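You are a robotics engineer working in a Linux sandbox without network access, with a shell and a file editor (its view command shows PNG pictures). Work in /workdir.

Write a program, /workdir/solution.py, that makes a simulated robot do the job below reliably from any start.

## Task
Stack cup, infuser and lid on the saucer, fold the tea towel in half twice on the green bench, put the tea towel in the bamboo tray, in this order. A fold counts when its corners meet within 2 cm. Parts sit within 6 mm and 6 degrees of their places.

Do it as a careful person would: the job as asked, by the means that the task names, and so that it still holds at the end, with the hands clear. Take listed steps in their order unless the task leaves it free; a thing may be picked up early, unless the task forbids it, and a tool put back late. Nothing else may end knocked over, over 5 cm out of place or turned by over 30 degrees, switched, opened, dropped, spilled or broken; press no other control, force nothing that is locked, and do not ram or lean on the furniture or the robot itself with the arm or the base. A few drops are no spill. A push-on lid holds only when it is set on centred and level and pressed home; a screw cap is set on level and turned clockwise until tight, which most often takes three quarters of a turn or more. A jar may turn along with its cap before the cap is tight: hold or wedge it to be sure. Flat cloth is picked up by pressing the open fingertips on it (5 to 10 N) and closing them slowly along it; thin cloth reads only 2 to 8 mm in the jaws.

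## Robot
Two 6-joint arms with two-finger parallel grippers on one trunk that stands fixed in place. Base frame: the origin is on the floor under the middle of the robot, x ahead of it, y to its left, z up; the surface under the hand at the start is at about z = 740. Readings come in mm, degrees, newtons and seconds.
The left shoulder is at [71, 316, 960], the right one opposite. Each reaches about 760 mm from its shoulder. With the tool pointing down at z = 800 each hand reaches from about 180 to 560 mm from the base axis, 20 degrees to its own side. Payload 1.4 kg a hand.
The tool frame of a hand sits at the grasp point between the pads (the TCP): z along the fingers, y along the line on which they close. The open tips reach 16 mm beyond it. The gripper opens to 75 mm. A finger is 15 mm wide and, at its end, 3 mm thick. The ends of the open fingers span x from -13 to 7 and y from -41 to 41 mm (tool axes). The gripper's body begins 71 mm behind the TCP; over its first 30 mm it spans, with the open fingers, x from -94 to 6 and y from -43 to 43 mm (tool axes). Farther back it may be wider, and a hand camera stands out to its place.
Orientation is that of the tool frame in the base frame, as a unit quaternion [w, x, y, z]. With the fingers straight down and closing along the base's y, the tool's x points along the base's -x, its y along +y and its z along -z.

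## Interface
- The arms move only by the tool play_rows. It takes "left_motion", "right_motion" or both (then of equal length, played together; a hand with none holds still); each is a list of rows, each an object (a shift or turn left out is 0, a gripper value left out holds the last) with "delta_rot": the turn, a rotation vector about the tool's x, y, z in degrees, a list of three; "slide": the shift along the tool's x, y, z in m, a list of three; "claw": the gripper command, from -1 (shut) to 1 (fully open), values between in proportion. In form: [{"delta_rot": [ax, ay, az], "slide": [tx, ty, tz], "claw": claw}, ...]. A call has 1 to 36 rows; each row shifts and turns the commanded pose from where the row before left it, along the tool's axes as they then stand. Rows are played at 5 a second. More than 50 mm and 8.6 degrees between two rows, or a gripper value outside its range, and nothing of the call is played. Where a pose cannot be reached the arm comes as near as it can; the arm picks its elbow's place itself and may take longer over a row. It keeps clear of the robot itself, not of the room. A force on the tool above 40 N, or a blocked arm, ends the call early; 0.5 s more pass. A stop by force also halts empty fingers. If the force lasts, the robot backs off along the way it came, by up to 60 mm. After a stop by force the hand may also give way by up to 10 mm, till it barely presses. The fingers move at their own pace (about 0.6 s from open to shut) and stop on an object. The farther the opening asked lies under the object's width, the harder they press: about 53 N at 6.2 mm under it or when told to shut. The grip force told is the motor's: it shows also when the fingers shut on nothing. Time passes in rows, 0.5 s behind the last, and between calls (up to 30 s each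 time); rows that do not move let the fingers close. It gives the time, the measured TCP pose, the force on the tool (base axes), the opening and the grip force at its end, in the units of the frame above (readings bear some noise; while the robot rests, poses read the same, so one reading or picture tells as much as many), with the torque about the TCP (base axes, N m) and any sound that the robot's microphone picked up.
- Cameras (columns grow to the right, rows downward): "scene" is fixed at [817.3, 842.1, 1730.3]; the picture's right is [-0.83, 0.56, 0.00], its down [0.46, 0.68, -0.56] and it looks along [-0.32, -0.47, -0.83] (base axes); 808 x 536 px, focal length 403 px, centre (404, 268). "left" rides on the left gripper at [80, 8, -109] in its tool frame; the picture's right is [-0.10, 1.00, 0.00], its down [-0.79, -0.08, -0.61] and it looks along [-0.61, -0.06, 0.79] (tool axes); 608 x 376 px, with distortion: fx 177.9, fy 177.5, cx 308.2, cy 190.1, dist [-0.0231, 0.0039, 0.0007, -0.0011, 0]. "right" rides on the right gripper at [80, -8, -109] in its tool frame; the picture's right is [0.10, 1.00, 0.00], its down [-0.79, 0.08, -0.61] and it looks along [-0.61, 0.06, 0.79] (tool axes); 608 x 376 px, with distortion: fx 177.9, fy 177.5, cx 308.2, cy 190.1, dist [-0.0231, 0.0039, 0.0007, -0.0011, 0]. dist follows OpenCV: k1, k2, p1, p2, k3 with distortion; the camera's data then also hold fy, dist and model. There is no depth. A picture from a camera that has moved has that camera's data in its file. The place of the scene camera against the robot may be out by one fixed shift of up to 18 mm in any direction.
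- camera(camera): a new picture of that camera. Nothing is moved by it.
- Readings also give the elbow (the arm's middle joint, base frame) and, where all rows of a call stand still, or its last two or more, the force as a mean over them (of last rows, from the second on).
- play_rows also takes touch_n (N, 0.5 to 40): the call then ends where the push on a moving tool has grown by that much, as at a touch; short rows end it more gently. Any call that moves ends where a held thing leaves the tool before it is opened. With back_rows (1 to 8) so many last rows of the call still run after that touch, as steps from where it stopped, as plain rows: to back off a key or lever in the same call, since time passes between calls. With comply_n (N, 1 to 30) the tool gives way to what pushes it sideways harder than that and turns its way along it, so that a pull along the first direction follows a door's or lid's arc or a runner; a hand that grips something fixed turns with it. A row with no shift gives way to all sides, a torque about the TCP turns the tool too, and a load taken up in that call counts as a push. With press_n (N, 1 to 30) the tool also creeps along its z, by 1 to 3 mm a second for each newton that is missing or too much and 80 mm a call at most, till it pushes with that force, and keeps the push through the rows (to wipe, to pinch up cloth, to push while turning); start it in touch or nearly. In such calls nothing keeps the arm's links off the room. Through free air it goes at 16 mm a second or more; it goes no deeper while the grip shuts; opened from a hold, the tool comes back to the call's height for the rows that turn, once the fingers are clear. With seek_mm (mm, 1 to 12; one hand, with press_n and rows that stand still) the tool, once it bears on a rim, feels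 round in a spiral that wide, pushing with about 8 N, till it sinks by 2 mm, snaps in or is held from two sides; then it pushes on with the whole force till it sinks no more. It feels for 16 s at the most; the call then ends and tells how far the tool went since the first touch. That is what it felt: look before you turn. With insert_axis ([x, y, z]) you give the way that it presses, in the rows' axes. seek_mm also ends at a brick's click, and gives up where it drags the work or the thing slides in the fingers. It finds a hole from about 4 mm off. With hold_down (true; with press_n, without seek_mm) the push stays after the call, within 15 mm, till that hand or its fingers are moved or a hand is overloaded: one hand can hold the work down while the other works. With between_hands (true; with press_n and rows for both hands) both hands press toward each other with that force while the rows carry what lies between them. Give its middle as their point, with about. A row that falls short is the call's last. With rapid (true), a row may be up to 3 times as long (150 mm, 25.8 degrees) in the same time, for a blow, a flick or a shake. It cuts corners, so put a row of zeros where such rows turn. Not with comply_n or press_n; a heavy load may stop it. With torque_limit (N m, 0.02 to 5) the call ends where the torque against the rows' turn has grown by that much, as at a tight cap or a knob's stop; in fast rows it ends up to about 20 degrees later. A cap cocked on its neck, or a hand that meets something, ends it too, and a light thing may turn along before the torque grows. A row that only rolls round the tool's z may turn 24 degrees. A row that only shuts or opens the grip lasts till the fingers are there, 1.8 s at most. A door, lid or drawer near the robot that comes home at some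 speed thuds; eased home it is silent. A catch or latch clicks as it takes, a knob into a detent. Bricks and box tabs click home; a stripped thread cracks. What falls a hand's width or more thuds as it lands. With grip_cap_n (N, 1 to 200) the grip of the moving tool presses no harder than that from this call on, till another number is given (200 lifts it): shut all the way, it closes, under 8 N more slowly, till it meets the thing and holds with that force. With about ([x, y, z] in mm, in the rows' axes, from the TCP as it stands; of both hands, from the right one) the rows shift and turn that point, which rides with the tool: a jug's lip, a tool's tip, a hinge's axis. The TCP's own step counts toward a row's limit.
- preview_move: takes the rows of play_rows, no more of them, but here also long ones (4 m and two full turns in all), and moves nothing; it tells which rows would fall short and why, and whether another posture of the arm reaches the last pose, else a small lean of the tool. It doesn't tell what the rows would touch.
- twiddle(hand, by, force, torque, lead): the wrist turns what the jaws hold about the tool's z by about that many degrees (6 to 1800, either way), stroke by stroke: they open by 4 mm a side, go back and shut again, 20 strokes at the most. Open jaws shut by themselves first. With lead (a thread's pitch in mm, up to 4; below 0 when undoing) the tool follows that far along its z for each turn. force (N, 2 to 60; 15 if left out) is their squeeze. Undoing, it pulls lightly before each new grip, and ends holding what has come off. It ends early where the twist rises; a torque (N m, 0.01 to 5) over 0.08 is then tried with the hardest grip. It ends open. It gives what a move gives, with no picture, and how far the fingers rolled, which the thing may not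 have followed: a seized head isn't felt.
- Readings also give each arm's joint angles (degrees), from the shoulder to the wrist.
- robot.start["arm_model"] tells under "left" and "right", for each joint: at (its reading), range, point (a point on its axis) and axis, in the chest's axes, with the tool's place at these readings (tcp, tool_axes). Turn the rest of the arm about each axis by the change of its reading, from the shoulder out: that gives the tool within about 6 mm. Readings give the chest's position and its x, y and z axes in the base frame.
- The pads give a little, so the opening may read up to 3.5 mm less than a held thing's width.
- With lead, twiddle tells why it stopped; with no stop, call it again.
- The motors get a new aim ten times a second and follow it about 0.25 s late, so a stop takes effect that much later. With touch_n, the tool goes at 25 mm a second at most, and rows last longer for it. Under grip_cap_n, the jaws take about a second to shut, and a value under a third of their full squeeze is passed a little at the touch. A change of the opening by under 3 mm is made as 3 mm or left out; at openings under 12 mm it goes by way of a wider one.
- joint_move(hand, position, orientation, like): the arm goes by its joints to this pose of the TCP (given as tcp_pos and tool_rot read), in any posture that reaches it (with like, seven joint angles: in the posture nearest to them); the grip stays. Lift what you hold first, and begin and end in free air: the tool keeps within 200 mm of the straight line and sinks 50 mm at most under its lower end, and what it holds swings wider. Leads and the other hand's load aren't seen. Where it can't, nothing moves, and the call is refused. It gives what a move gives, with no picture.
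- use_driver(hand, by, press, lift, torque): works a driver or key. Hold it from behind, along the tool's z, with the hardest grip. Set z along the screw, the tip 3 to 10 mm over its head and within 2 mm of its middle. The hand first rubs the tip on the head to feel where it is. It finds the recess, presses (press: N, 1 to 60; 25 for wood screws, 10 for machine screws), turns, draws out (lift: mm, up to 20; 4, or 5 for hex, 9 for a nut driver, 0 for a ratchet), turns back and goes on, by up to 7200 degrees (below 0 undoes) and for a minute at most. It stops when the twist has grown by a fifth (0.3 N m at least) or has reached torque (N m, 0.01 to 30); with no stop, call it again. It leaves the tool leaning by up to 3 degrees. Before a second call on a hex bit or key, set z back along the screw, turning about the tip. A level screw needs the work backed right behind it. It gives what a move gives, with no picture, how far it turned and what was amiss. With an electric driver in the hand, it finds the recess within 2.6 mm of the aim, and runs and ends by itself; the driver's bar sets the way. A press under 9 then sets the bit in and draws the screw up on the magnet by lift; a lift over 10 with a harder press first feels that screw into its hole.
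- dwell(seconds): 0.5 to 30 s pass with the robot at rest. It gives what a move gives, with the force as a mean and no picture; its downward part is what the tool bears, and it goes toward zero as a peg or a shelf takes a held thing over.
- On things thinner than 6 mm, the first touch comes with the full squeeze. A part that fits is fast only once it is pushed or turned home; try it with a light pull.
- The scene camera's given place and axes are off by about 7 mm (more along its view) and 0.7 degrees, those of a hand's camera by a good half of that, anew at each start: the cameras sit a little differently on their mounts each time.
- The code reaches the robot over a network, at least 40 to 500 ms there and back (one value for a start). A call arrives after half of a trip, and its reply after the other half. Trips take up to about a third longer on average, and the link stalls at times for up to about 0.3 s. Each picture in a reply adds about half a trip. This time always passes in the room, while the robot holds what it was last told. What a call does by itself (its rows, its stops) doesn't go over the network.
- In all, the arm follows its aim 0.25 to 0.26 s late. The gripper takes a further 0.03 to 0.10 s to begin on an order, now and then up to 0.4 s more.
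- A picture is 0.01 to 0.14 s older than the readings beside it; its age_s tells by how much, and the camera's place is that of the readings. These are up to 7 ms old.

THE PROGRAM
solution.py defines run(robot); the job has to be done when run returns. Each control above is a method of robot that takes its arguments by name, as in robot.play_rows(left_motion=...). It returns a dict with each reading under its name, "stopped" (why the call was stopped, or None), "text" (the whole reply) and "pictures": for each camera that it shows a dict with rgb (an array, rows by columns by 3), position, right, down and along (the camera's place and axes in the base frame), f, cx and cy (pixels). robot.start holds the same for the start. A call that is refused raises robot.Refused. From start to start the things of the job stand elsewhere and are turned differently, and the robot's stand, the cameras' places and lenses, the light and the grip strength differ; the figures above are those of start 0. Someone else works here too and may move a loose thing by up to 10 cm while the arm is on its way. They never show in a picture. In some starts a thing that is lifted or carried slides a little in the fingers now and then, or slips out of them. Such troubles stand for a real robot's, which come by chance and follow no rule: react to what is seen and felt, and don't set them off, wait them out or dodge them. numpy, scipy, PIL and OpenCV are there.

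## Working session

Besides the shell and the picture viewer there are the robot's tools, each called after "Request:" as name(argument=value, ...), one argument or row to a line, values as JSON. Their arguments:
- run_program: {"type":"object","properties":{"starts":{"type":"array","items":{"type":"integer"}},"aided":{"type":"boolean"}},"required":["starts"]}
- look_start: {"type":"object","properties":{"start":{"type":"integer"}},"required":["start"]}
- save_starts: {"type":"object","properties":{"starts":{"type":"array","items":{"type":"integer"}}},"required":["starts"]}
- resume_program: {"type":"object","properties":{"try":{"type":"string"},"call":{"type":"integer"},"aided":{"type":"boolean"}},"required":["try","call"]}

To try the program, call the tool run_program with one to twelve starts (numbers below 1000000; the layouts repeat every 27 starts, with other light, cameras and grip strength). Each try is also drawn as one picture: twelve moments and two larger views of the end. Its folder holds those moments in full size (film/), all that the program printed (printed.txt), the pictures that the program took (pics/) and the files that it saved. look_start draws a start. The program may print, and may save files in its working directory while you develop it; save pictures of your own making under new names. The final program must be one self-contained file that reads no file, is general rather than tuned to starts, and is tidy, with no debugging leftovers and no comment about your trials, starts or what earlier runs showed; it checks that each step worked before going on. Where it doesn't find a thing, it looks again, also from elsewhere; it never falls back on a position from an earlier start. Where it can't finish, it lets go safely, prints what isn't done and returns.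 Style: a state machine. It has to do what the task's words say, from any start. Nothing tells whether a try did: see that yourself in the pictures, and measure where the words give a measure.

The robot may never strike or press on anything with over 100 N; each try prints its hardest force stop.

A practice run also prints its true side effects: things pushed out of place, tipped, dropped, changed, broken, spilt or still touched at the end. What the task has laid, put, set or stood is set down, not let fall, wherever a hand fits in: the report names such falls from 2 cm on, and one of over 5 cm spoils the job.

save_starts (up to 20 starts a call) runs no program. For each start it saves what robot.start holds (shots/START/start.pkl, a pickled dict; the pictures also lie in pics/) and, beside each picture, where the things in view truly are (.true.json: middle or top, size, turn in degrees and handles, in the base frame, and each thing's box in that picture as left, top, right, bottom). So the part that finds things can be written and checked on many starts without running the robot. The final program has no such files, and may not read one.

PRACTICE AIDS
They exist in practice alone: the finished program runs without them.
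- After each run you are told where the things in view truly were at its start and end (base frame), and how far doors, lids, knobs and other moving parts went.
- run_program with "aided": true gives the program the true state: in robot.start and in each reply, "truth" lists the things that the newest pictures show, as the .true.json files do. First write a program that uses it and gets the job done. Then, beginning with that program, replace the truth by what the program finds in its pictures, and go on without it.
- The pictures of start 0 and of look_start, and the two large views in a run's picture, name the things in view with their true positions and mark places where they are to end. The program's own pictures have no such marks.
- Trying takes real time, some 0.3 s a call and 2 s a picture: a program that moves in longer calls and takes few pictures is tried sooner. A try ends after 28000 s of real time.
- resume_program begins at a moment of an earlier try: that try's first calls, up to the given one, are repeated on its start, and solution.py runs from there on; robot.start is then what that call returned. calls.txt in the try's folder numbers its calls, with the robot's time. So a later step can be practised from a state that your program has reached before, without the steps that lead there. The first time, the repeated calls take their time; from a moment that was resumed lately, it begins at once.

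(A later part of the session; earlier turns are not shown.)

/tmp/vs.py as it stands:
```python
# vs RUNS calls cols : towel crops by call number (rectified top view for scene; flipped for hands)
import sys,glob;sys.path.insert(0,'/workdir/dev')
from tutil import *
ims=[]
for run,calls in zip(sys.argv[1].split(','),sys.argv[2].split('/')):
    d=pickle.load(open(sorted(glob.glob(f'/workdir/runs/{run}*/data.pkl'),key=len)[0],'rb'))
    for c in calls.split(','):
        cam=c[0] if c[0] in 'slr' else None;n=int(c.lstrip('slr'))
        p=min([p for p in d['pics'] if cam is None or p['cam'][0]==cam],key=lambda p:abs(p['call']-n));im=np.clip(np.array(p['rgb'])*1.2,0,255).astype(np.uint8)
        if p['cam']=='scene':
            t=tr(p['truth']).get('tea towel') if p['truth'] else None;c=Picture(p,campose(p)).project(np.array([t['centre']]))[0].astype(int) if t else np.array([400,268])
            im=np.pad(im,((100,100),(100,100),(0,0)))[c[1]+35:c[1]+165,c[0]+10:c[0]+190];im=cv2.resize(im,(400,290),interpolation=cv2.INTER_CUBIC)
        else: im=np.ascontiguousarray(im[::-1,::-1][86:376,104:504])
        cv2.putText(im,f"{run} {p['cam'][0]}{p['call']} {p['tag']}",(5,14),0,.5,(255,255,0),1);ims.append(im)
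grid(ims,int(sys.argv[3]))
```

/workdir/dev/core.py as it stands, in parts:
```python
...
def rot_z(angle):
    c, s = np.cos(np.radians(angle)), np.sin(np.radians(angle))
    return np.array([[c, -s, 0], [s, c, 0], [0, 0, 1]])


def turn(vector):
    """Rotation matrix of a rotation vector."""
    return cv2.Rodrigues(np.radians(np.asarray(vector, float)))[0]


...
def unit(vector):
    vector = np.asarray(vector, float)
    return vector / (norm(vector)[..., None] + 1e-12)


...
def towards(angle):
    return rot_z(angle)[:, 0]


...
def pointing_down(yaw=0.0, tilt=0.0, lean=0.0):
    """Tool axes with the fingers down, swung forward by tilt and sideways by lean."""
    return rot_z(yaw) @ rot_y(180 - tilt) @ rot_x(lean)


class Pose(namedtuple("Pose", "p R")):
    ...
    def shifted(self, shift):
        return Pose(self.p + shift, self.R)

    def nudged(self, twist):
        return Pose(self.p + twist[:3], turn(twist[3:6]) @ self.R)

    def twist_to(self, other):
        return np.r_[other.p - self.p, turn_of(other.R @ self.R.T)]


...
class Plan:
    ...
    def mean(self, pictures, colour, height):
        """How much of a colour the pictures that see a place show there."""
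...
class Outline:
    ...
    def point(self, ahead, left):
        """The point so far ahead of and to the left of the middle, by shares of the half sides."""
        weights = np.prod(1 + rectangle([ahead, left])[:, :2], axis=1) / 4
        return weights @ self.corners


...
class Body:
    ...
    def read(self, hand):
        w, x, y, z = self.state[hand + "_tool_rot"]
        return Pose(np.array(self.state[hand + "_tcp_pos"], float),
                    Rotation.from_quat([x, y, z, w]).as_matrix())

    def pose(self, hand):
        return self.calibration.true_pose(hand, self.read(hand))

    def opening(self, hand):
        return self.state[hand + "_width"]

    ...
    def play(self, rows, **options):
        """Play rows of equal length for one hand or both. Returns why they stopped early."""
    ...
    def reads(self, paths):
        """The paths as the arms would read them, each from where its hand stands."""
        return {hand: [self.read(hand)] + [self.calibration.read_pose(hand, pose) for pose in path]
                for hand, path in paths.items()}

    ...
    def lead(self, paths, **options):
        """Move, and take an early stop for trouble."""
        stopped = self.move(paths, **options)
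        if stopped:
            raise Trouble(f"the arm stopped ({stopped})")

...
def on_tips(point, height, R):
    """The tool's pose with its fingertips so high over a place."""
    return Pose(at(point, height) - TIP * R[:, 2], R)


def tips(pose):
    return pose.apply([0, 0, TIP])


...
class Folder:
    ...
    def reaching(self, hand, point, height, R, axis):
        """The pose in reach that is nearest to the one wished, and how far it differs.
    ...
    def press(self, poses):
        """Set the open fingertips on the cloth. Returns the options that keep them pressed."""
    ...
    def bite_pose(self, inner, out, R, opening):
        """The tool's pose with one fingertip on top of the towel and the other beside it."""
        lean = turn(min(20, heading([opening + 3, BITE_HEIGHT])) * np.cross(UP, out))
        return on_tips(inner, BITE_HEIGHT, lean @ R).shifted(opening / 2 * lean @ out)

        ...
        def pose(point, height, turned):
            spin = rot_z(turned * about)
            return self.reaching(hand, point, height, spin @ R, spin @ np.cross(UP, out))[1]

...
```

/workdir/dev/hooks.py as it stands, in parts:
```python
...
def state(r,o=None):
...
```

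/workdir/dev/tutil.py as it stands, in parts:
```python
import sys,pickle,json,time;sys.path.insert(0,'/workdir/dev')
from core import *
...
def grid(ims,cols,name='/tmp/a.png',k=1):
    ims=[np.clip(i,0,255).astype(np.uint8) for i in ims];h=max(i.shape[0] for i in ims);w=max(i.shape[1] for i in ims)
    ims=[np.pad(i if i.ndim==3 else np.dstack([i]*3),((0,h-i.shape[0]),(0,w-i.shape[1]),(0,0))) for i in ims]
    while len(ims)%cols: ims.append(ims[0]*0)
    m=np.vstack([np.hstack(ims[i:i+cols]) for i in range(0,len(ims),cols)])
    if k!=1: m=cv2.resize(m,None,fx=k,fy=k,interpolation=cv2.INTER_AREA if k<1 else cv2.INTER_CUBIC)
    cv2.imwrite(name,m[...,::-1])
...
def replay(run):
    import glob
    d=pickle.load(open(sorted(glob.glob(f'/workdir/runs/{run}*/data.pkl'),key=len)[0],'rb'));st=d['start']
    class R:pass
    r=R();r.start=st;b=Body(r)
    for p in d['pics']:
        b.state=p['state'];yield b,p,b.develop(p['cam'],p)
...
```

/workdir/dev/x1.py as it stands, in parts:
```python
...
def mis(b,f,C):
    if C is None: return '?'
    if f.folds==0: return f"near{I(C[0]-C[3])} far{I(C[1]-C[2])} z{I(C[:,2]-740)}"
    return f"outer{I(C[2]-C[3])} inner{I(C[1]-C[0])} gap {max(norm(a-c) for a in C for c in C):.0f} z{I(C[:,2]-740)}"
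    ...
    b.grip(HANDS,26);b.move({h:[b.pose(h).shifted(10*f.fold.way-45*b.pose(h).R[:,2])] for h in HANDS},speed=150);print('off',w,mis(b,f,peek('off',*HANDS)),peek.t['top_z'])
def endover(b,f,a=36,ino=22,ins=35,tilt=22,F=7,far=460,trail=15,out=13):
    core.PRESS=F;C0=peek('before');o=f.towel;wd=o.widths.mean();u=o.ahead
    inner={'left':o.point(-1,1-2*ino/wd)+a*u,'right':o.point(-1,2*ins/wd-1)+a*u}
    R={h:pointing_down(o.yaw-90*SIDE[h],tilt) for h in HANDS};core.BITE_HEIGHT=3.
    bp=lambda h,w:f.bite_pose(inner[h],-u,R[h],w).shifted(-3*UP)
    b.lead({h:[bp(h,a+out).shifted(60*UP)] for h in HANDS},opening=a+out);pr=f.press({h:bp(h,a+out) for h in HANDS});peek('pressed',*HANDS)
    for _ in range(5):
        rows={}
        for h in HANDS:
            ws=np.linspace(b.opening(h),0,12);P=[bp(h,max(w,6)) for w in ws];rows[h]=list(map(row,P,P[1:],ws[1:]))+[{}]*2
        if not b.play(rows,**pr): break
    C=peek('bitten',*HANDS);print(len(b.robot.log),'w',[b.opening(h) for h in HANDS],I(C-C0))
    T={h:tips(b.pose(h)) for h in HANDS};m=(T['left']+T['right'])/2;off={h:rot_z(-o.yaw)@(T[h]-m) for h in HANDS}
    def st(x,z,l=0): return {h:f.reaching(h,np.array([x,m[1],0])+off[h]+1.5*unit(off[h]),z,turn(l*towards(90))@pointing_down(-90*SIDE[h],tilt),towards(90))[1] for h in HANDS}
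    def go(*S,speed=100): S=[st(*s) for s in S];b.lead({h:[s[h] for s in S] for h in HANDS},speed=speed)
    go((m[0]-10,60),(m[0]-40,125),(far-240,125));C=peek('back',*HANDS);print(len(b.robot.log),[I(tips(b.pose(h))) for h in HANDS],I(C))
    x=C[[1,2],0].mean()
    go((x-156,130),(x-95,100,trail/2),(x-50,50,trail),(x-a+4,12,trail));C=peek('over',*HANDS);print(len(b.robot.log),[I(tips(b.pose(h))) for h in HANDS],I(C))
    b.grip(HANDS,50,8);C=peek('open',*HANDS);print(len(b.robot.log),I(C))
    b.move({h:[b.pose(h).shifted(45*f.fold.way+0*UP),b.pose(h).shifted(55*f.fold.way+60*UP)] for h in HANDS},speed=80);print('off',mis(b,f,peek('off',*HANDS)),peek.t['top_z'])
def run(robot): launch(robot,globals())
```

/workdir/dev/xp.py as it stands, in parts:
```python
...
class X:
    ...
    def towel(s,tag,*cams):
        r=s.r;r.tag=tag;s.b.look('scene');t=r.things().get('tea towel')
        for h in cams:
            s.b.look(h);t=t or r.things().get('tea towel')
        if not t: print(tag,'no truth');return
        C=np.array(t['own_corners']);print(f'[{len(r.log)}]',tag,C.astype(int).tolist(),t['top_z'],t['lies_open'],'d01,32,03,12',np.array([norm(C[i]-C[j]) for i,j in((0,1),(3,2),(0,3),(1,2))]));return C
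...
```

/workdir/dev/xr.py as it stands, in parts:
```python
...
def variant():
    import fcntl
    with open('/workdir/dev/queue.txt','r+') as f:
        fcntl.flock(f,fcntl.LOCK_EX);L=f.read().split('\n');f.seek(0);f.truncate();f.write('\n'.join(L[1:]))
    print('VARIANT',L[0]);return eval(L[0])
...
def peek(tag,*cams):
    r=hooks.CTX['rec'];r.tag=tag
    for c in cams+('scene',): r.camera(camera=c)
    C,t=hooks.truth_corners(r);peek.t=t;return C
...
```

View /tmp/a.png

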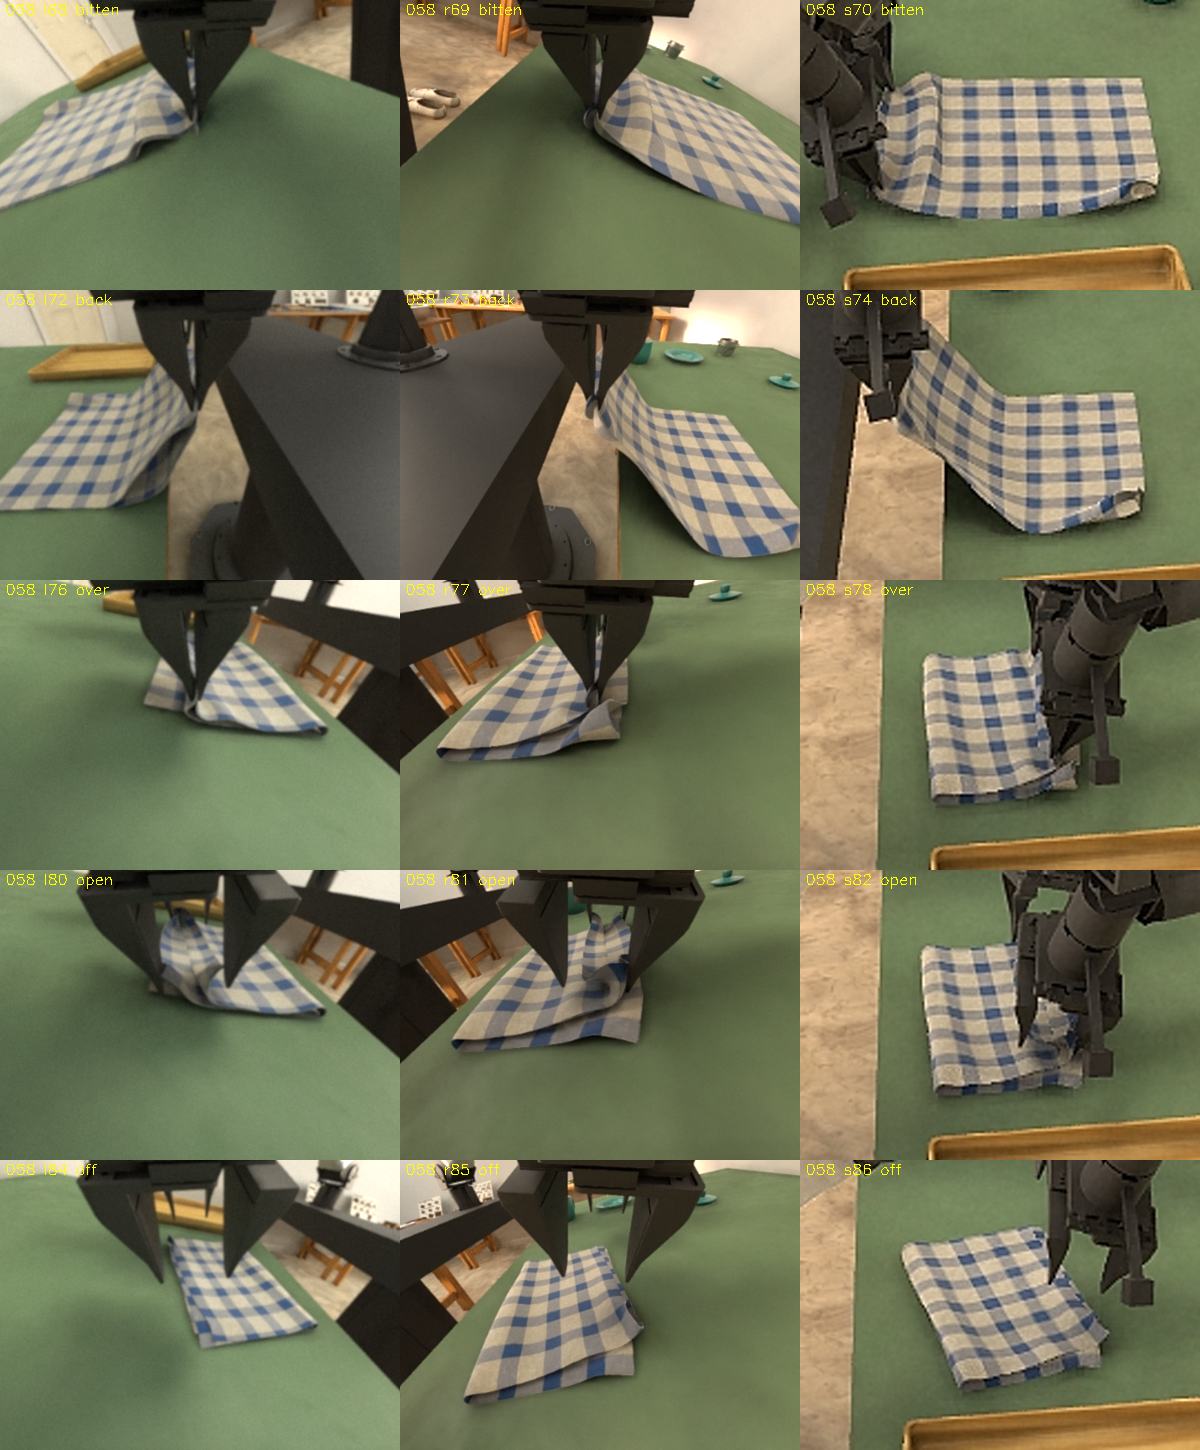

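```bash
cd /workdir
python3 - <<'E'
s=open('dev/x1.py').read()
a=s.index("def endover");b=s.index("def run(robot)")
s=s[:a]+'''def endover(b,f,a=36,ino=35,ins=35,tilt=22,F=7,far=460,trail=15,out=13,low=12,rel=None):
    core.PRESS=F;C0=peek('before');o=f.towel;wd=o.widths.mean();u=o.ahead
    inner={'left':o.point(-1,1-2*ino/wd)+a*u,'right':o.point(-1,2*ins/wd-1)+a*u}
    R={h:pointing_down(o.yaw-90*SIDE[h],tilt) for h in HANDS};core.BITE_HEIGHT=3.
    bp=lambda h,w:f.bite_pose(inner[h],-u,R[h],w).shifted(-3*UP)
    b.lead({h:[bp(h,a+out).shifted(60*UP)] for h in HANDS},opening=a+out);pr=f.press({h:bp(h,a+out) for h in HANDS})
    for _ in range(5):
        rows={}
        for h in HANDS:
            ws=np.linspace(b.opening(h),0,12);P=[bp(h,max(w,6)) for w in ws];rows[h]=list(map(row,P,P[1:],ws[1:]))+[{}]*2
        if not b.play(rows,**pr): break
    C=peek('bitten',*HANDS);print(len(b.robot.log),'w',[b.opening(h) for h in HANDS],I(C-C0))
    T={h:tips(b.pose(h)) for h in HANDS};m=(T['left']+T['right'])/2;off={h:rot_z(-o.yaw)@(T[h]-m) for h in HANDS}
    def st(x,z,l=0,y=m[1]): return {h:f.reaching(h,np.array([x,y,0])+off[h]+1.5*unit(off[h]),z,turn(l*towards(90))@pointing_down(-90*SIDE[h],tilt),towards(90))[1] for h in HANDS}
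    def go(*S,speed=100): S=[st(*s) for s in S];b.lead({h:[s[h] for s in S] for h in HANDS},speed=speed)
    go((m[0]-10,60),(far-150,190));C=peek('up');print(len(b.robot.log),[I(tips(b.pose(h))) for h in HANDS],I(C))
    go((far-180,135));C=peek('back',*HANDS);print(len(b.robot.log),[I(tips(b.pose(h))) for h in HANDS],I(C))
    x=C[[1,2],0].mean();y=C[[1,2],1].mean()-ino-off['left'][1]
    go((x-140,125,0,y),(x-90,95,trail/2,y),(x-50,50,trail,y),(x-a+4,low,trail,y));C=peek('over',*HANDS);print(len(b.robot.log),[I(tips(b.pose(h))) for h in HANDS],I(C))
    if rel: release(b,f,rel)
def release(b,f,rel):
    "rel: steps (dx, dz, dlean, opening)"
    for dx,dz,dl,w in rel:
        P={h:on_tips(tips(b.pose(h))+[dx,0,0],tips(b.pose(h))[2]-740+dz,turn(dl*towards(90))@b.pose(h).R) for h in HANDS}
        n=max(3,int(max(abs(dx),abs(dz),2*abs(dl),abs(w-b.opening('left'))*.7)/6));rows={}
        for h in HANDS:
            A,B=b.reads({h:[P[h]]})[h];S=[A.nudged(t*A.twist_to(B)) for t in np.linspace(0,1,n+1)];rows[h]=list(map(row,S,S[1:],np.linspace(b.opening(h),w,n+1)[1:]))
        st=b.play(rows);C=peek('rel',*HANDS);print(len(b.robot.log),(dx,dz,dl,w),st or '',[I(tips(b.pose(h))) for h in HANDS],I(C))
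    print('off',mis(b,f,C),peek.t['top_z'])
'''+s[b:]
open('dev/x1.py','w').write(s)
open('dev/queue.txt','w').write("dict(run='053_start5',call=57,do='endover',rel=[(20,0,0,45),(10,12,0,60),(25,8,0,70),(20,40,0,70)])\n")
E
```

```text
(no output)
```

Request:
resume_program(
  try="053_start5",
  call=57,
  aided=true,
)

```text
start 5: the program ran to its end; ended at 138 s after 36 calls; force stops 0; side effects: none; picture: runs/060_start5/film.png
truly, at the start (base frame, mm): saucer middle [473.0, 415.0, 748.0], turned -103.0 degrees; infuser cup middle [319.0, 376.0, 776.0], turned 65.0 degrees; steel infuser middle [652.0, 495.0, 769.0], turned -136.0 degrees; cup lid middle [688.0, 261.0, 755.0], turned -98.0 degrees; tea towel middle [427.0, 63.0, 741.0], its own corners [[295.0, -177.0, 741.0], [604.0, -150.0, 741.0], [561.0, 306.0, 741.0], [249.0, 275.0, 743.0]], 99% lying open; green bench top [595.0, 50.0, 740.0], turned -90.0 degrees; linen tray top [445.0, -320.0, 745.0], turned -90.0 degrees; bamboo tray middle [445.0, -320.0, 755.0], turned -90.0 degrees
truly, at the end (base frame, mm): saucer middle [473.0, 415.0, 748.0], turned -103.0 degrees; infuser cup middle [319.0, 376.0, 776.0], turned 65.0 degrees; tea towel middle [429.0, -3.0, 745.0], its own corners [[485.0, 99.0, 758.0], [509.0, 102.0, 741.0], [509.0, 110.0, 742.0], [495.0, 94.0, 756.0]], 26% lying open; green bench top [595.0, 50.0, 740.0], turned -90.0 degrees; linen tray top [445.0, -320.0, 745.0], turned -90.0 degrees; bamboo tray middle [445.0, -320.0, 755.0], turned -90.0 degrees
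VARIANT dict(run='053_start5',call=57,do='endover',rel=[(20,0,0,45),(10,12,0,60),(25,8,0,70),(20,40,0,70)])
67 w [2.2, 3.0] [[27,-24,8],[-10,5,0],[-10,3,0],[13,-25,10]]
69 ['[311,76,923]', '[310,-76,928]'] [[306,90,929],[481,101,741],[479,109,742],[301,89,936]]
73 ['[280,76,878]', '[280,-76,875]'] [[274,90,883],[482,102,741],[480,109,742],[269,89,890]]
77 ['[447,71,754]', '[450,-84,755]'] [[445,85,761],[485,100,741],[485,107,742],[445,99,756]]
81 (20, 0, 0, 45)  ['[464,76,753]', '[468,-86,755]'] [[478,98,758],[502,102,741],[501,109,743],[487,92,759]]
85 (10, 12, 0, 60)  ['[476,75,763]', '[479,-87,766]'] [[488,98,758],[512,101,741],[512,109,742],[498,93,756]]
89 (25, 8, 0, 70) out of reach ['[495,76,769]', '[486,-88,763]'] [[488,98,758],[512,101,741],[512,109,742],[498,93,756]]
93 (20, 40, 0, 70) out of reach ['[498,76,776]', '[493,-86,770]'] [[488,98,758],[512,101,741],[512,109,742],[498,93,756]]
off outer[14,16,-14] inner[24,3,-17] gap 31 z[18,1,2,16] 775.0
```

```bash
cd /workdir; python3 /tmp/vs.py 060 l65,r66,s67,l71,r72,s73,l75,r76,s77,l79,r80,s81,l91,r92,s93 3
```

```text
(no output)
```

View /tmp/a.png

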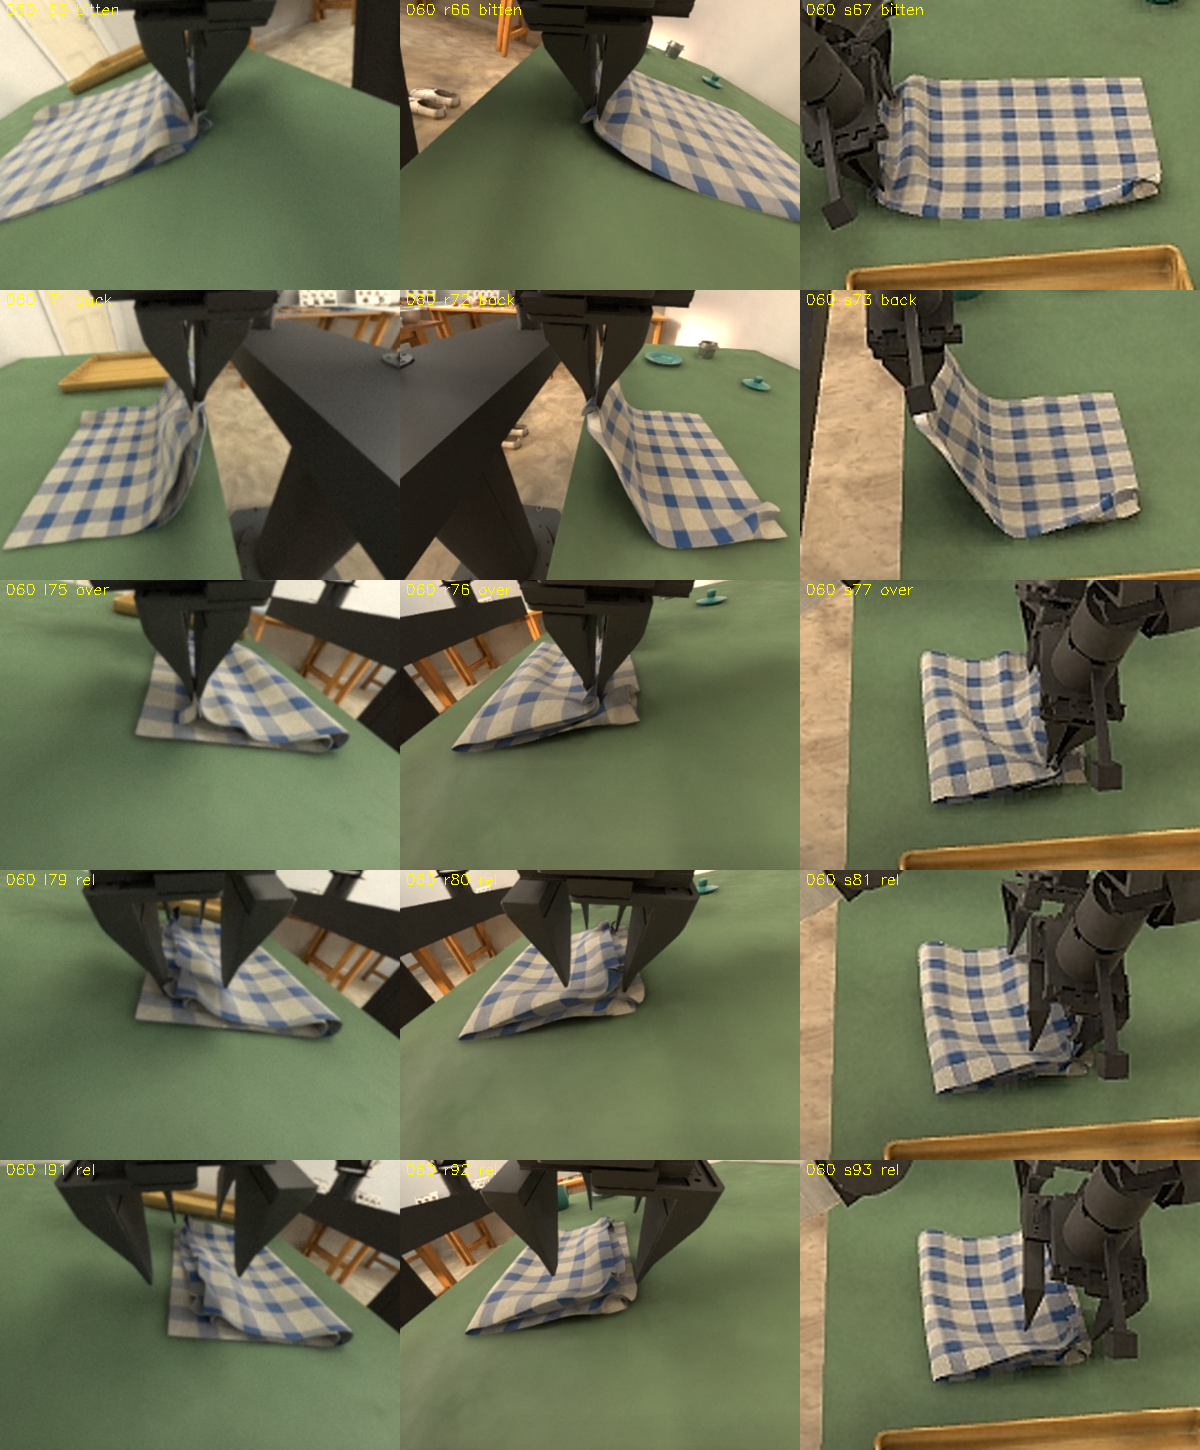

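```bash
cd /workdir; cat > dev/queue.txt <<'E'
dict(run='060_start5',call=77,do='release',rel=[(0,4,-15,3),(10,4,0,70),(0,40,0,70)])
dict(run='060_start5',call=77,do='release',rel=[(0,12,0,3),(10,4,0,70),(0,40,0,70)])
E
sed -i 's/st=b.play(rows);C=peek(.rel.,\*HANDS)/st=b.play(rows);C=peek("rel","left")/; s/np.linspace(b.opening(h),w,n+1)\[1:\]/np.linspace(b.opening(h),w,n+1)[1:]*(w>5)/' dev/x1.py
```

```text
(no output)
```

Request:
resume_program(
  try="060_start5",
  call=77,
  aided=true,
)

```text
start 5: the program ran to its end; ended at 134 s after 9 calls; force stops 0; side effects: none; picture: runs/061_start5/film.png
truly, at the start (base frame, mm): saucer middle [473.0, 415.0, 748.0], turned -103.0 degrees; infuser cup middle [319.0, 376.0, 776.0], turned 65.0 degrees; steel infuser middle [652.0, 495.0, 769.0], turned -136.0 degrees; cup lid middle [688.0, 261.0, 755.0], turned -98.0 degrees; tea towel middle [427.0, 63.0, 741.0], its own corners [[295.0, -177.0, 741.0], [604.0, -150.0, 741.0], [561.0, 306.0, 741.0], [249.0, 275.0, 743.0]], 99% lying open; green bench top [595.0, 50.0, 740.0], turned -90.0 degrees; linen tray top [445.0, -320.0, 745.0], turned -90.0 degrees; bamboo tray middle [445.0, -320.0, 755.0], turned -90.0 degrees
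truly, at the end (base frame, mm): saucer middle [473.0, 415.0, 748.0], turned -103.0 degrees; infuser cup middle [319.0, 376.0, 776.0], turned 65.0 degrees; steel infuser middle [652.0, 495.0, 769.0], turned -136.0 degrees; cup lid middle [688.0, 261.0, 755.0], turned -98.0 degrees; tea towel middle [405.0, -4.0, 745.0], its own corners [[461.0, 96.0, 756.0], [482.0, 101.0, 741.0], [481.0, 109.0, 742.0], [490.0, 92.0, 758.0]], 26% lying open; green bench top [595.0, 50.0, 740.0], turned -90.0 degrees; linen tray top [445.0, -320.0, 745.0], turned -90.0 degrees; bamboo tray middle [445.0, -320.0, 755.0], turned -90.0 degrees
VARIANT dict(run='060_start5',call=77,do='release',rel=[(0,4,-15,3),(10,4,0,70),(0,40,0,70)])
80 (0, 4, -15, 3)  ['[446,72,754]', '[448,-83,756]'] [[442,86,760],[485,100,741],[484,108,742],[443,100,755]]
83 (10, 4, 0, 70)  ['[457,76,759]', '[457,-87,761]'] [[464,95,756],[485,100,741],[484,108,742],[492,90,759]]
86 (0, 40, 0, 70)  ['[458,75,796]', '[458,-85,798]'] [[464,95,756],[485,100,741],[484,108,742],[493,91,758]]
off outer[-9,17,-16] inner[21,5,-15] gap 29 z[16,1,2,18] 782.0
```

Request:
resume_program(
  try="060_start5",
  call=77,
  aided=true,
)

```text
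start 5: the program ran to its end; ended at 133 s after 9 calls; force stops 0; side effects: none; picture: runs/062_start5/film.png
truly, at the start (base frame, mm): saucer middle [473.0, 415.0, 748.0], turned -103.0 degrees; infuser cup middle [319.0, 376.0, 776.0], turned 65.0 degrees; steel infuser middle [652.0, 495.0, 769.0], turned -136.0 degrees; cup lid middle [688.0, 261.0, 755.0], turned -98.0 degrees; tea towel middle [427.0, 63.0, 741.0], its own corners [[295.0, -177.0, 741.0], [604.0, -150.0, 741.0], [561.0, 306.0, 741.0], [249.0, 275.0, 743.0]], 99% lying open; green bench top [595.0, 50.0, 740.0], turned -90.0 degrees; linen tray top [445.0, -320.0, 745.0], turned -90.0 degrees; bamboo tray middle [445.0, -320.0, 755.0], turned -90.0 degrees
truly, at the end (base frame, mm): saucer middle [473.0, 415.0, 748.0], turned -103.0 degrees; infuser cup middle [319.0, 376.0, 776.0], turned 65.0 degrees; cup lid middle [688.0, 261.0, 755.0], turned -98.0 degrees; tea towel middle [406.0, -4.0, 745.0], its own corners [[465.0, 100.0, 749.0], [483.0, 101.0, 741.0], [482.0, 109.0, 742.0], [493.0, 91.0, 758.0]], 26% lying open; green bench top [595.0, 50.0, 740.0], turned -90.0 degrees; linen tray top [445.0, -320.0, 745.0], turned -90.0 degrees; bamboo tray middle [445.0, -320.0, 755.0], turned -90.0 degrees
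VARIANT dict(run='060_start5',call=77,do='release',rel=[(0,12,0,3),(10,4,0,70),(0,40,0,70)])
80 (0, 12, 0, 3)  ['[448,72,761]', '[451,-83,763]'] [[446,85,767],[486,100,741],[485,108,742],[442,99,764]]
83 (10, 4, 0, 70)  ['[457,76,767]', '[459,-86,769]'] [[468,99,749],[486,100,741],[485,108,742],[491,90,762]]
86 (0, 40, 0, 70)  ['[457,76,803]', '[459,-85,806]'] [[468,99,749],[486,100,741],[485,108,742],[496,90,758]]
off outer[-11,18,-16] inner[18,1,-8] gap 31 z[9,1,2,18] 776.0
```

```bash
cd /workdir; cat > /tmp/z.py <<'E'
# z RUN calls cols : zoomed hand crops around the fingertips
import sys,glob;sys.path.insert(0,'/workdir/dev')
from tutil import *
ims=[]
for run,calls in zip(sys.argv[1].split(','),sys.argv[2].split('/')):
    d=pickle.load(open(sorted(glob.glob(f'/workdir/runs/{run}*/data.pkl'),key=len)[0],'rb'))
    for c in calls.split(','):
        n=int(c[1:]);p=min([p for p in d['pics'] if p['cam'][0]==c[0]],key=lambda p:abs(p['call']-n));im=np.clip(np.array(p['rgb'])*1.3,0,255).astype(np.uint8)
        im=cv2.resize(np.ascontiguousarray(im[::-1,::-1][150:280,210:390]),None,fx=2.2,fy=2.2,interpolation=cv2.INTER_CUBIC)
        cv2.putText(im,f"{run} {p['cam'][0]}{p['call']} {p['tag']}",(5,14),0,.5,(255,255,0),1);ims.append(im)
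grid(ims,int(sys.argv[3]))
E
python3 /tmp/z.py 060,062 l65,l71,l75/l79,l82,l85 3
```

```text
(no output)
```

View /tmp/a.png

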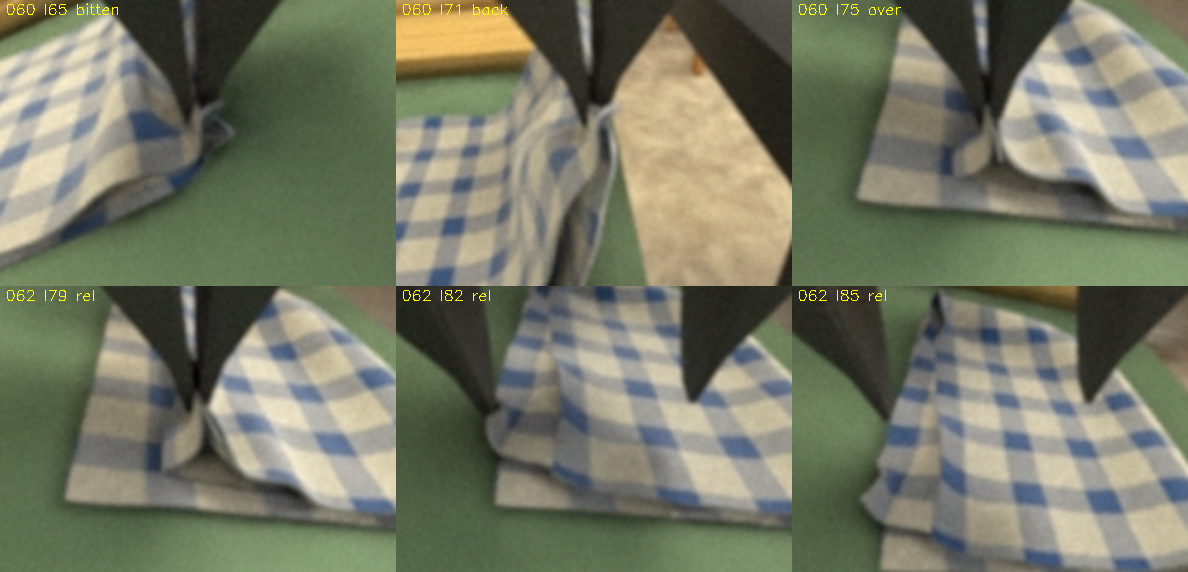

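```bash
cd /workdir; grep -H pressed runs/04[4]_*/notes.txt runs/05*/notes.txt runs/060*/notes.txt | cut -c1-110; python3 - <<'E'
import pickle,glob,numpy as np
for r in ['058','060','059']:
    d=pickle.load(open(glob.glob(f'/workdir/runs/{r}*/data.pkl')[0],'rb'))
    for i,l in enumerate(d['log']):
        if l and l[0]=='play_rows' and 'press_n' in l[1]:
            s=l[2];print(r,i+1,len(l[1]['left_motion']),s['t'],[ (s[h+'_tcp_pos'],s[h+'_wrist_force'],s[h+'_moment'],s[h+'_width']) for h in('left','right')],s['stopped'])
E
```

```text
runs/044_start17/notes.txt:[23 22] pressed [-0.7,0.5,3.7] [0.2,0.0,2.2]
runs/044_start17/notes.txt:[38 39] pressed [1.2,-0.5,3.2] [0.9,0.3,1.6]
runs/044_start17/notes.txt:[56 55] pressed [1.1,-0.8,3.8] [5.3,1.7,2.7]
runs/044_start17/notes.txt:[82 92] pressed [-0.4,0.2,4.2] [-0.5,-0.2,4.5]
runs/044_start17/notes.txt:[103 118] pressed [0.3,-1.2,5.0] [-0.2,1.5,4.7]
runs/044_start17/notes.txt:[126 147] pressed [0.3,0.2,5.0] [0.4,0.7,4.8]
runs/044_start17/notes.txt:[149 180] pressed [-0.4,0.0,-2.1]
runs/044_start5/notes.txt:[22 28] pressed [2.6,0.2,3.7] [5.0,1.1,1.7]
runs/044_start5/notes.txt:[41 51] pressed [4.5,-0.0,4.8] [0.3,-0.9,2.8]
runs/044_start5/notes.txt:[67 99] pressed [0.3,-0.1,4.8] [1.6,-0.0,4.1]
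runs/044_start5/notes.txt:[91 140] pressed [-0.5,0.3,-2.8]
runs/053_start11/notes.txt:[18 16] pressed [-0.2,-0.6,1.4] [0.8,0.7,1.2]
runs/053_start11/notes.txt:[37 34] pressed [0.9,0.2,2.1] [5.5,1.6,2.7]
runs/053_start17/notes.txt:[18 17] pressed [1.5,-0.9,4.3] [0.1,0.1,1.6]
runs/053_start17/notes.txt:[37 36] pressed [1.0,-0.0,4.7] [3.2,1.6,2.8]
runs/053_start4/notes.txt:[16 14] pressed [5.7,-5.4,2.8] [8.4,0.2,5.1]
runs/053_start5/notes.txt:[18 22] pressed [5.6,-1.7,2.9] [5.1,2.0,3.1]
runs/053_start5/notes.txt:[37 45] pressed [3.4,0.1,3.5] [-0.6,-2.0,3.1]
runs/053_start5/notes.txt:[63 99] pressed [-0.6,-0.4,4.4] [-0.1,0.4,4.1]
runs/053_start5/notes.txt:[84 133] pressed [-0.6,-0.2,4.7] [0.3,0.7,4.3]
runs/054_start5/notes.txt:[65 101] pressed [-0.1,-0.6,2.6] [-1.4,0.2,2.1]
runs/055_start5/notes.txt:[65 101] pressed [-0.0,-0.1,5.3] [-0.8,-1.2,4.7]
runs/056_start5/notes.txt:[65 101] pressed [1.4,0.4,4.6] [-0.5,0.2,3.3]
runs/057_start5/notes.txt:[65 101] pressed [0.1,0.3,4.1] [0.3,0.7,3.6]
runs/058_start5/notes.txt:[63 99] pressed [-0.8,0.3,6.1] [0.1,-0.3,5.3]
runs/059_start5/notes.txt:[65 101] pressed [-0.9,0.3,2.6] [-2.0,-0.3,2.2]
runs/060_start5/notes.txt:[63 99] pressed [-0.4,0.8,6.1] [0.8,-1.1,5.3]
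058 63 6 99.2 [([320.7, 99.8, 758.0], [-0.2, 1.5, 8.8], [0.05, 0.18, -0.06], 48.5), ([310.3, -87.7, 753.4], [-2.1, -2.6, 9.3], [0.03, 0.16, 0.12], 48.1)] None
058 67 13 109.6 [([347.0, 91.8, 756.7], [-3.1, 1.5, 9.6], [-0.03, -0.02, -0.01], 3.0), ([331.7, -83.6, 749.6], [-3.3, -1.1, 10.2], [0.02, 0.02, 0.04], 3.3)] None
060 63 6 99.3 [([320.1, 86.9, 758.1], [0.3, 1.2, 9.0], [0.08, 0.22, -0.04], 48.5), ([311.0, -88.5, 753.4], [-2.8, -2.6, 8.4], [0.0, 0.15, 0.11], 48.1)] None
060 64 13 107.7 [([342.9, 78.5, 757.4], [-1.7, 0.4, 9.0], [0.0, 0.09, 0.04], 2.2), ([330.7, -85.0, 749.8], [-1.0, 1.1, 5.3], [0.01, 0.04, 0.01], 3.0)] None
059 65 6 100.7 [([472.3, 67.8, 756.2], [-5.1, 2.9, 21.2], [0.07, -0.26, -0.04], 48.5), ([457.7, -109.9, 753.3], [-2.8, -3.2, 21.3], [-0.09, -0.01, 0.14], 47.7)] None
059 66 6 108.3 [([475.8, 63.7, 756.2], [-3.3, 1.8, 20.6], [0.06, 0.0, -0.03], 6.3), ([462.1, -105.2, 752.9], [-2.2, -2.7, 20.1], [0.0, -0.07, 0.03], 3.0)] None
```

```bash
cd /workdir
python3 - <<'E'
s=open('dev/x1.py').read()
s=s.replace("low=12,rel=None):","low=20,rel=None,bh=1.,n=16):")
s=s.replace("core.BITE_HEIGHT=3.\n    bp=lambda h,w:f.bite_pose(inner[h],-u,R[h],w).shifted(-3*UP)","L=turn(np.degrees(bh/(a+out))*np.cross(UP,-u))\n    bp=lambda h,w:on_tips(inner[h]-w/2*u,0,L@R[h])")
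s=s.replace("pr=f.press({h:bp(h,a+out) for h in HANDS})\n","pr=f.press({h:bp(h,a+out) for h in HANDS});print([(b.state[h+'_wrist_force'],b.state[h+'_moment']) for h in HANDS])\n")
s=s.replace("np.linspace(b.opening(h),0,12)","np.linspace(b.opening(h),0,n)")
s=s.replace("go((m[0]-10,60),(far-150,190))","go((m[0]-10,60),(far-160,200))")
open('dev/x1.py','w').write(s)
open('dev/queue.txt','w').write("dict(run='053_start5',call=57,do='endover',F=14,ino=28,trail=8,rel=[(10,4,0,70),(0,40,0,70)])\ndict(run='053_start5',call=57,do='endover',F=20,bh=0,ino=28,trail=8,rel=[(10,4,0,70),(0,40,0,70)])\n")
E
```

```text
(no output)
```

Request:
resume_program(
  try="053_start5",
  call=57,
  aided=true,
)

```text
start 5: the program ran to its end; ended at 129 s after 28 calls; force stops 0; side effects: none; picture: runs/063_start5/film.png
truly, at the start (base frame, mm): saucer middle [473.0, 415.0, 748.0], turned -103.0 degrees; infuser cup middle [319.0, 376.0, 776.0], turned 65.0 degrees; steel infuser middle [652.0, 495.0, 769.0], turned -136.0 degrees; cup lid middle [688.0, 261.0, 755.0], turned -98.0 degrees; tea towel middle [427.0, 63.0, 741.0], its own corners [[295.0, -177.0, 741.0], [604.0, -150.0, 741.0], [561.0, 306.0, 741.0], [249.0, 275.0, 743.0]], 99% lying open; green bench top [595.0, 50.0, 740.0], turned -90.0 degrees; linen tray top [445.0, -320.0, 745.0], turned -90.0 degrees; bamboo tray middle [445.0, -320.0, 755.0], turned -90.0 degrees
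truly, at the end (base frame, mm): saucer middle [473.0, 415.0, 748.0], turned -103.0 degrees; infuser cup middle [319.0, 376.0, 776.0], turned 65.0 degrees; steel infuser middle [652.0, 495.0, 769.0], turned -136.0 degrees; cup lid middle [688.0, 261.0, 755.0], turned -98.0 degrees; tea towel middle [378.0, -9.0, 746.0], its own corners [[283.0, -71.0, 749.0], [451.0, 113.0, 741.0], [460.0, 118.0, 743.0], [459.0, 107.0, 744.0]], 29% lying open; green bench top [595.0, 50.0, 740.0], turned -90.0 degrees; linen tray top [445.0, -320.0, 745.0], turned -90.0 degrees; bamboo tray middle [445.0, -320.0, 755.0], turned -90.0 degrees
VARIANT dict(run='053_start5',call=57,do='endover',F=14,ino=28,trail=8,rel=[(10,4,0,70),(0,40,0,70)])
[([-3.9, 2.1, 16.1], [0.06, -0.37, 0.06]), ([-2.4, -2.1, 12.8], [-0.07, -0.35, 0.02])]
69 w [1.9, 2.2] [[24,-23,0],[-2,2,0],[-1,1,0],[18,-26,16]]
71 ['[295,84,934]', '[302,-76,933]'] [[251,-68,798],[453,112,741],[463,117,743],[294,87,950]]
75 ['[277,86,879]', '[285,-76,878]'] [[219,-56,745],[453,112,741],[463,117,743],[276,88,895]]
79 ['[421,88,757]', '[432,-77,761]'] [[287,-70,748],[454,112,741],[464,117,743],[422,90,772]]
82 (10, 4, 0, 70)  ['[429,94,760]', '[440,-79,764]'] [[286,-72,749],[454,112,741],[464,117,743],[461,104,758]]
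85 (0, 40, 0, 70)  ['[429,94,797]', '[440,-79,802]'] [[286,-72,749],[454,112,741],[464,117,743],[462,106,744]]
off outer[1,11,-1] inner[168,184,-8] gap 259 z[9,1,3,4] 779.0
```

Request:
resume_program(
  try="053_start5",
  call=57,
  aided=true,
)

```text
start 5: the program ran to its end; ended at 126 s after 26 calls; force stops 0; side effects: none; picture: runs/064_start5/film.png
truly, at the start (base frame, mm): saucer middle [473.0, 415.0, 748.0], turned -103.0 degrees; infuser cup middle [319.0, 376.0, 776.0], turned 65.0 degrees; steel infuser middle [652.0, 495.0, 769.0], turned -136.0 degrees; cup lid middle [688.0, 261.0, 755.0], turned -98.0 degrees; tea towel middle [427.0, 63.0, 741.0], its own corners [[295.0, -177.0, 741.0], [604.0, -150.0, 741.0], [561.0, 306.0, 741.0], [249.0, 275.0, 743.0]], 99% lying open; green bench top [595.0, 50.0, 740.0], turned -90.0 degrees; linen tray top [445.0, -320.0, 745.0], turned -90.0 degrees; bamboo tray middle [445.0, -320.0, 755.0], turned -90.0 degrees
truly, at the end (base frame, mm): saucer middle [473.0, 415.0, 748.0], turned -103.0 degrees; infuser cup middle [319.0, 376.0, 776.0], turned 65.0 degrees; steel infuser middle [652.0, 495.0, 769.0], turned -136.0 degrees; cup lid middle [688.0, 261.0, 755.0], turned -98.0 degrees; tea towel middle [385.0, 12.0, 745.0], its own corners [[432.0, 113.0, 746.0], [456.0, 112.0, 741.0], [449.0, 139.0, 741.0], [476.0, 121.0, 741.0]], 29% lying open; green bench top [595.0, 50.0, 740.0], turned -90.0 degrees; linen tray top [445.0, -320.0, 745.0], turned -90.0 degrees; bamboo tray middle [445.0, -320.0, 755.0], turned -90.0 degrees
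VARIANT dict(run='053_start5',call=57,do='endover',F=20,bh=0,ino=28,trail=8,rel=[(10,4,0,70),(0,40,0,70)])
[([-3.7, 3.7, 20.5], [0.04, -0.51, 0.03]), ([-1.9, -3.3, 19.7], [-0.09, -0.59, -0.08])]
67 w [2.2, 2.2] [[28,-14,13],[-2,3,1],[-10,9,0],[22,-11,12]]
69 ['[297,83,931]', '[301,-76,932]'] [[295,97,941],[454,111,741],[445,134,741],[296,102,944]]
73 ['[275,85,877]', '[284,-76,876]'] [[274,99,886],[455,111,741],[446,136,741],[274,104,890]]
77 ['[413,99,761]', '[423,-66,762]'] [[413,111,770],[459,111,741],[453,138,741],[415,117,773]]
80 (10, 4, 0, 70)  ['[424,101,763]', '[431,-70,764]'] [[435,112,748],[459,111,741],[453,138,741],[449,101,786]]
83 (0, 40, 0, 70)  ['[423,102,801]', '[431,-69,801]'] [[435,112,746],[459,111,741],[453,138,741],[480,120,741]]
off outer[-27,18,0] inner[24,-1,-5] gap 45 z[6,1,1,1] 767.0
```

```bash
cd /workdir; python3 /tmp/z.py 064 l65,r66,l71,r72,l75,r76,l79,l82 4; cp /tmp/a.png /tmp/b.png; python3 /tmp/vs.py 064 s67,s73,s77,s80,l82,s83 3
```

```text
(no output)
```

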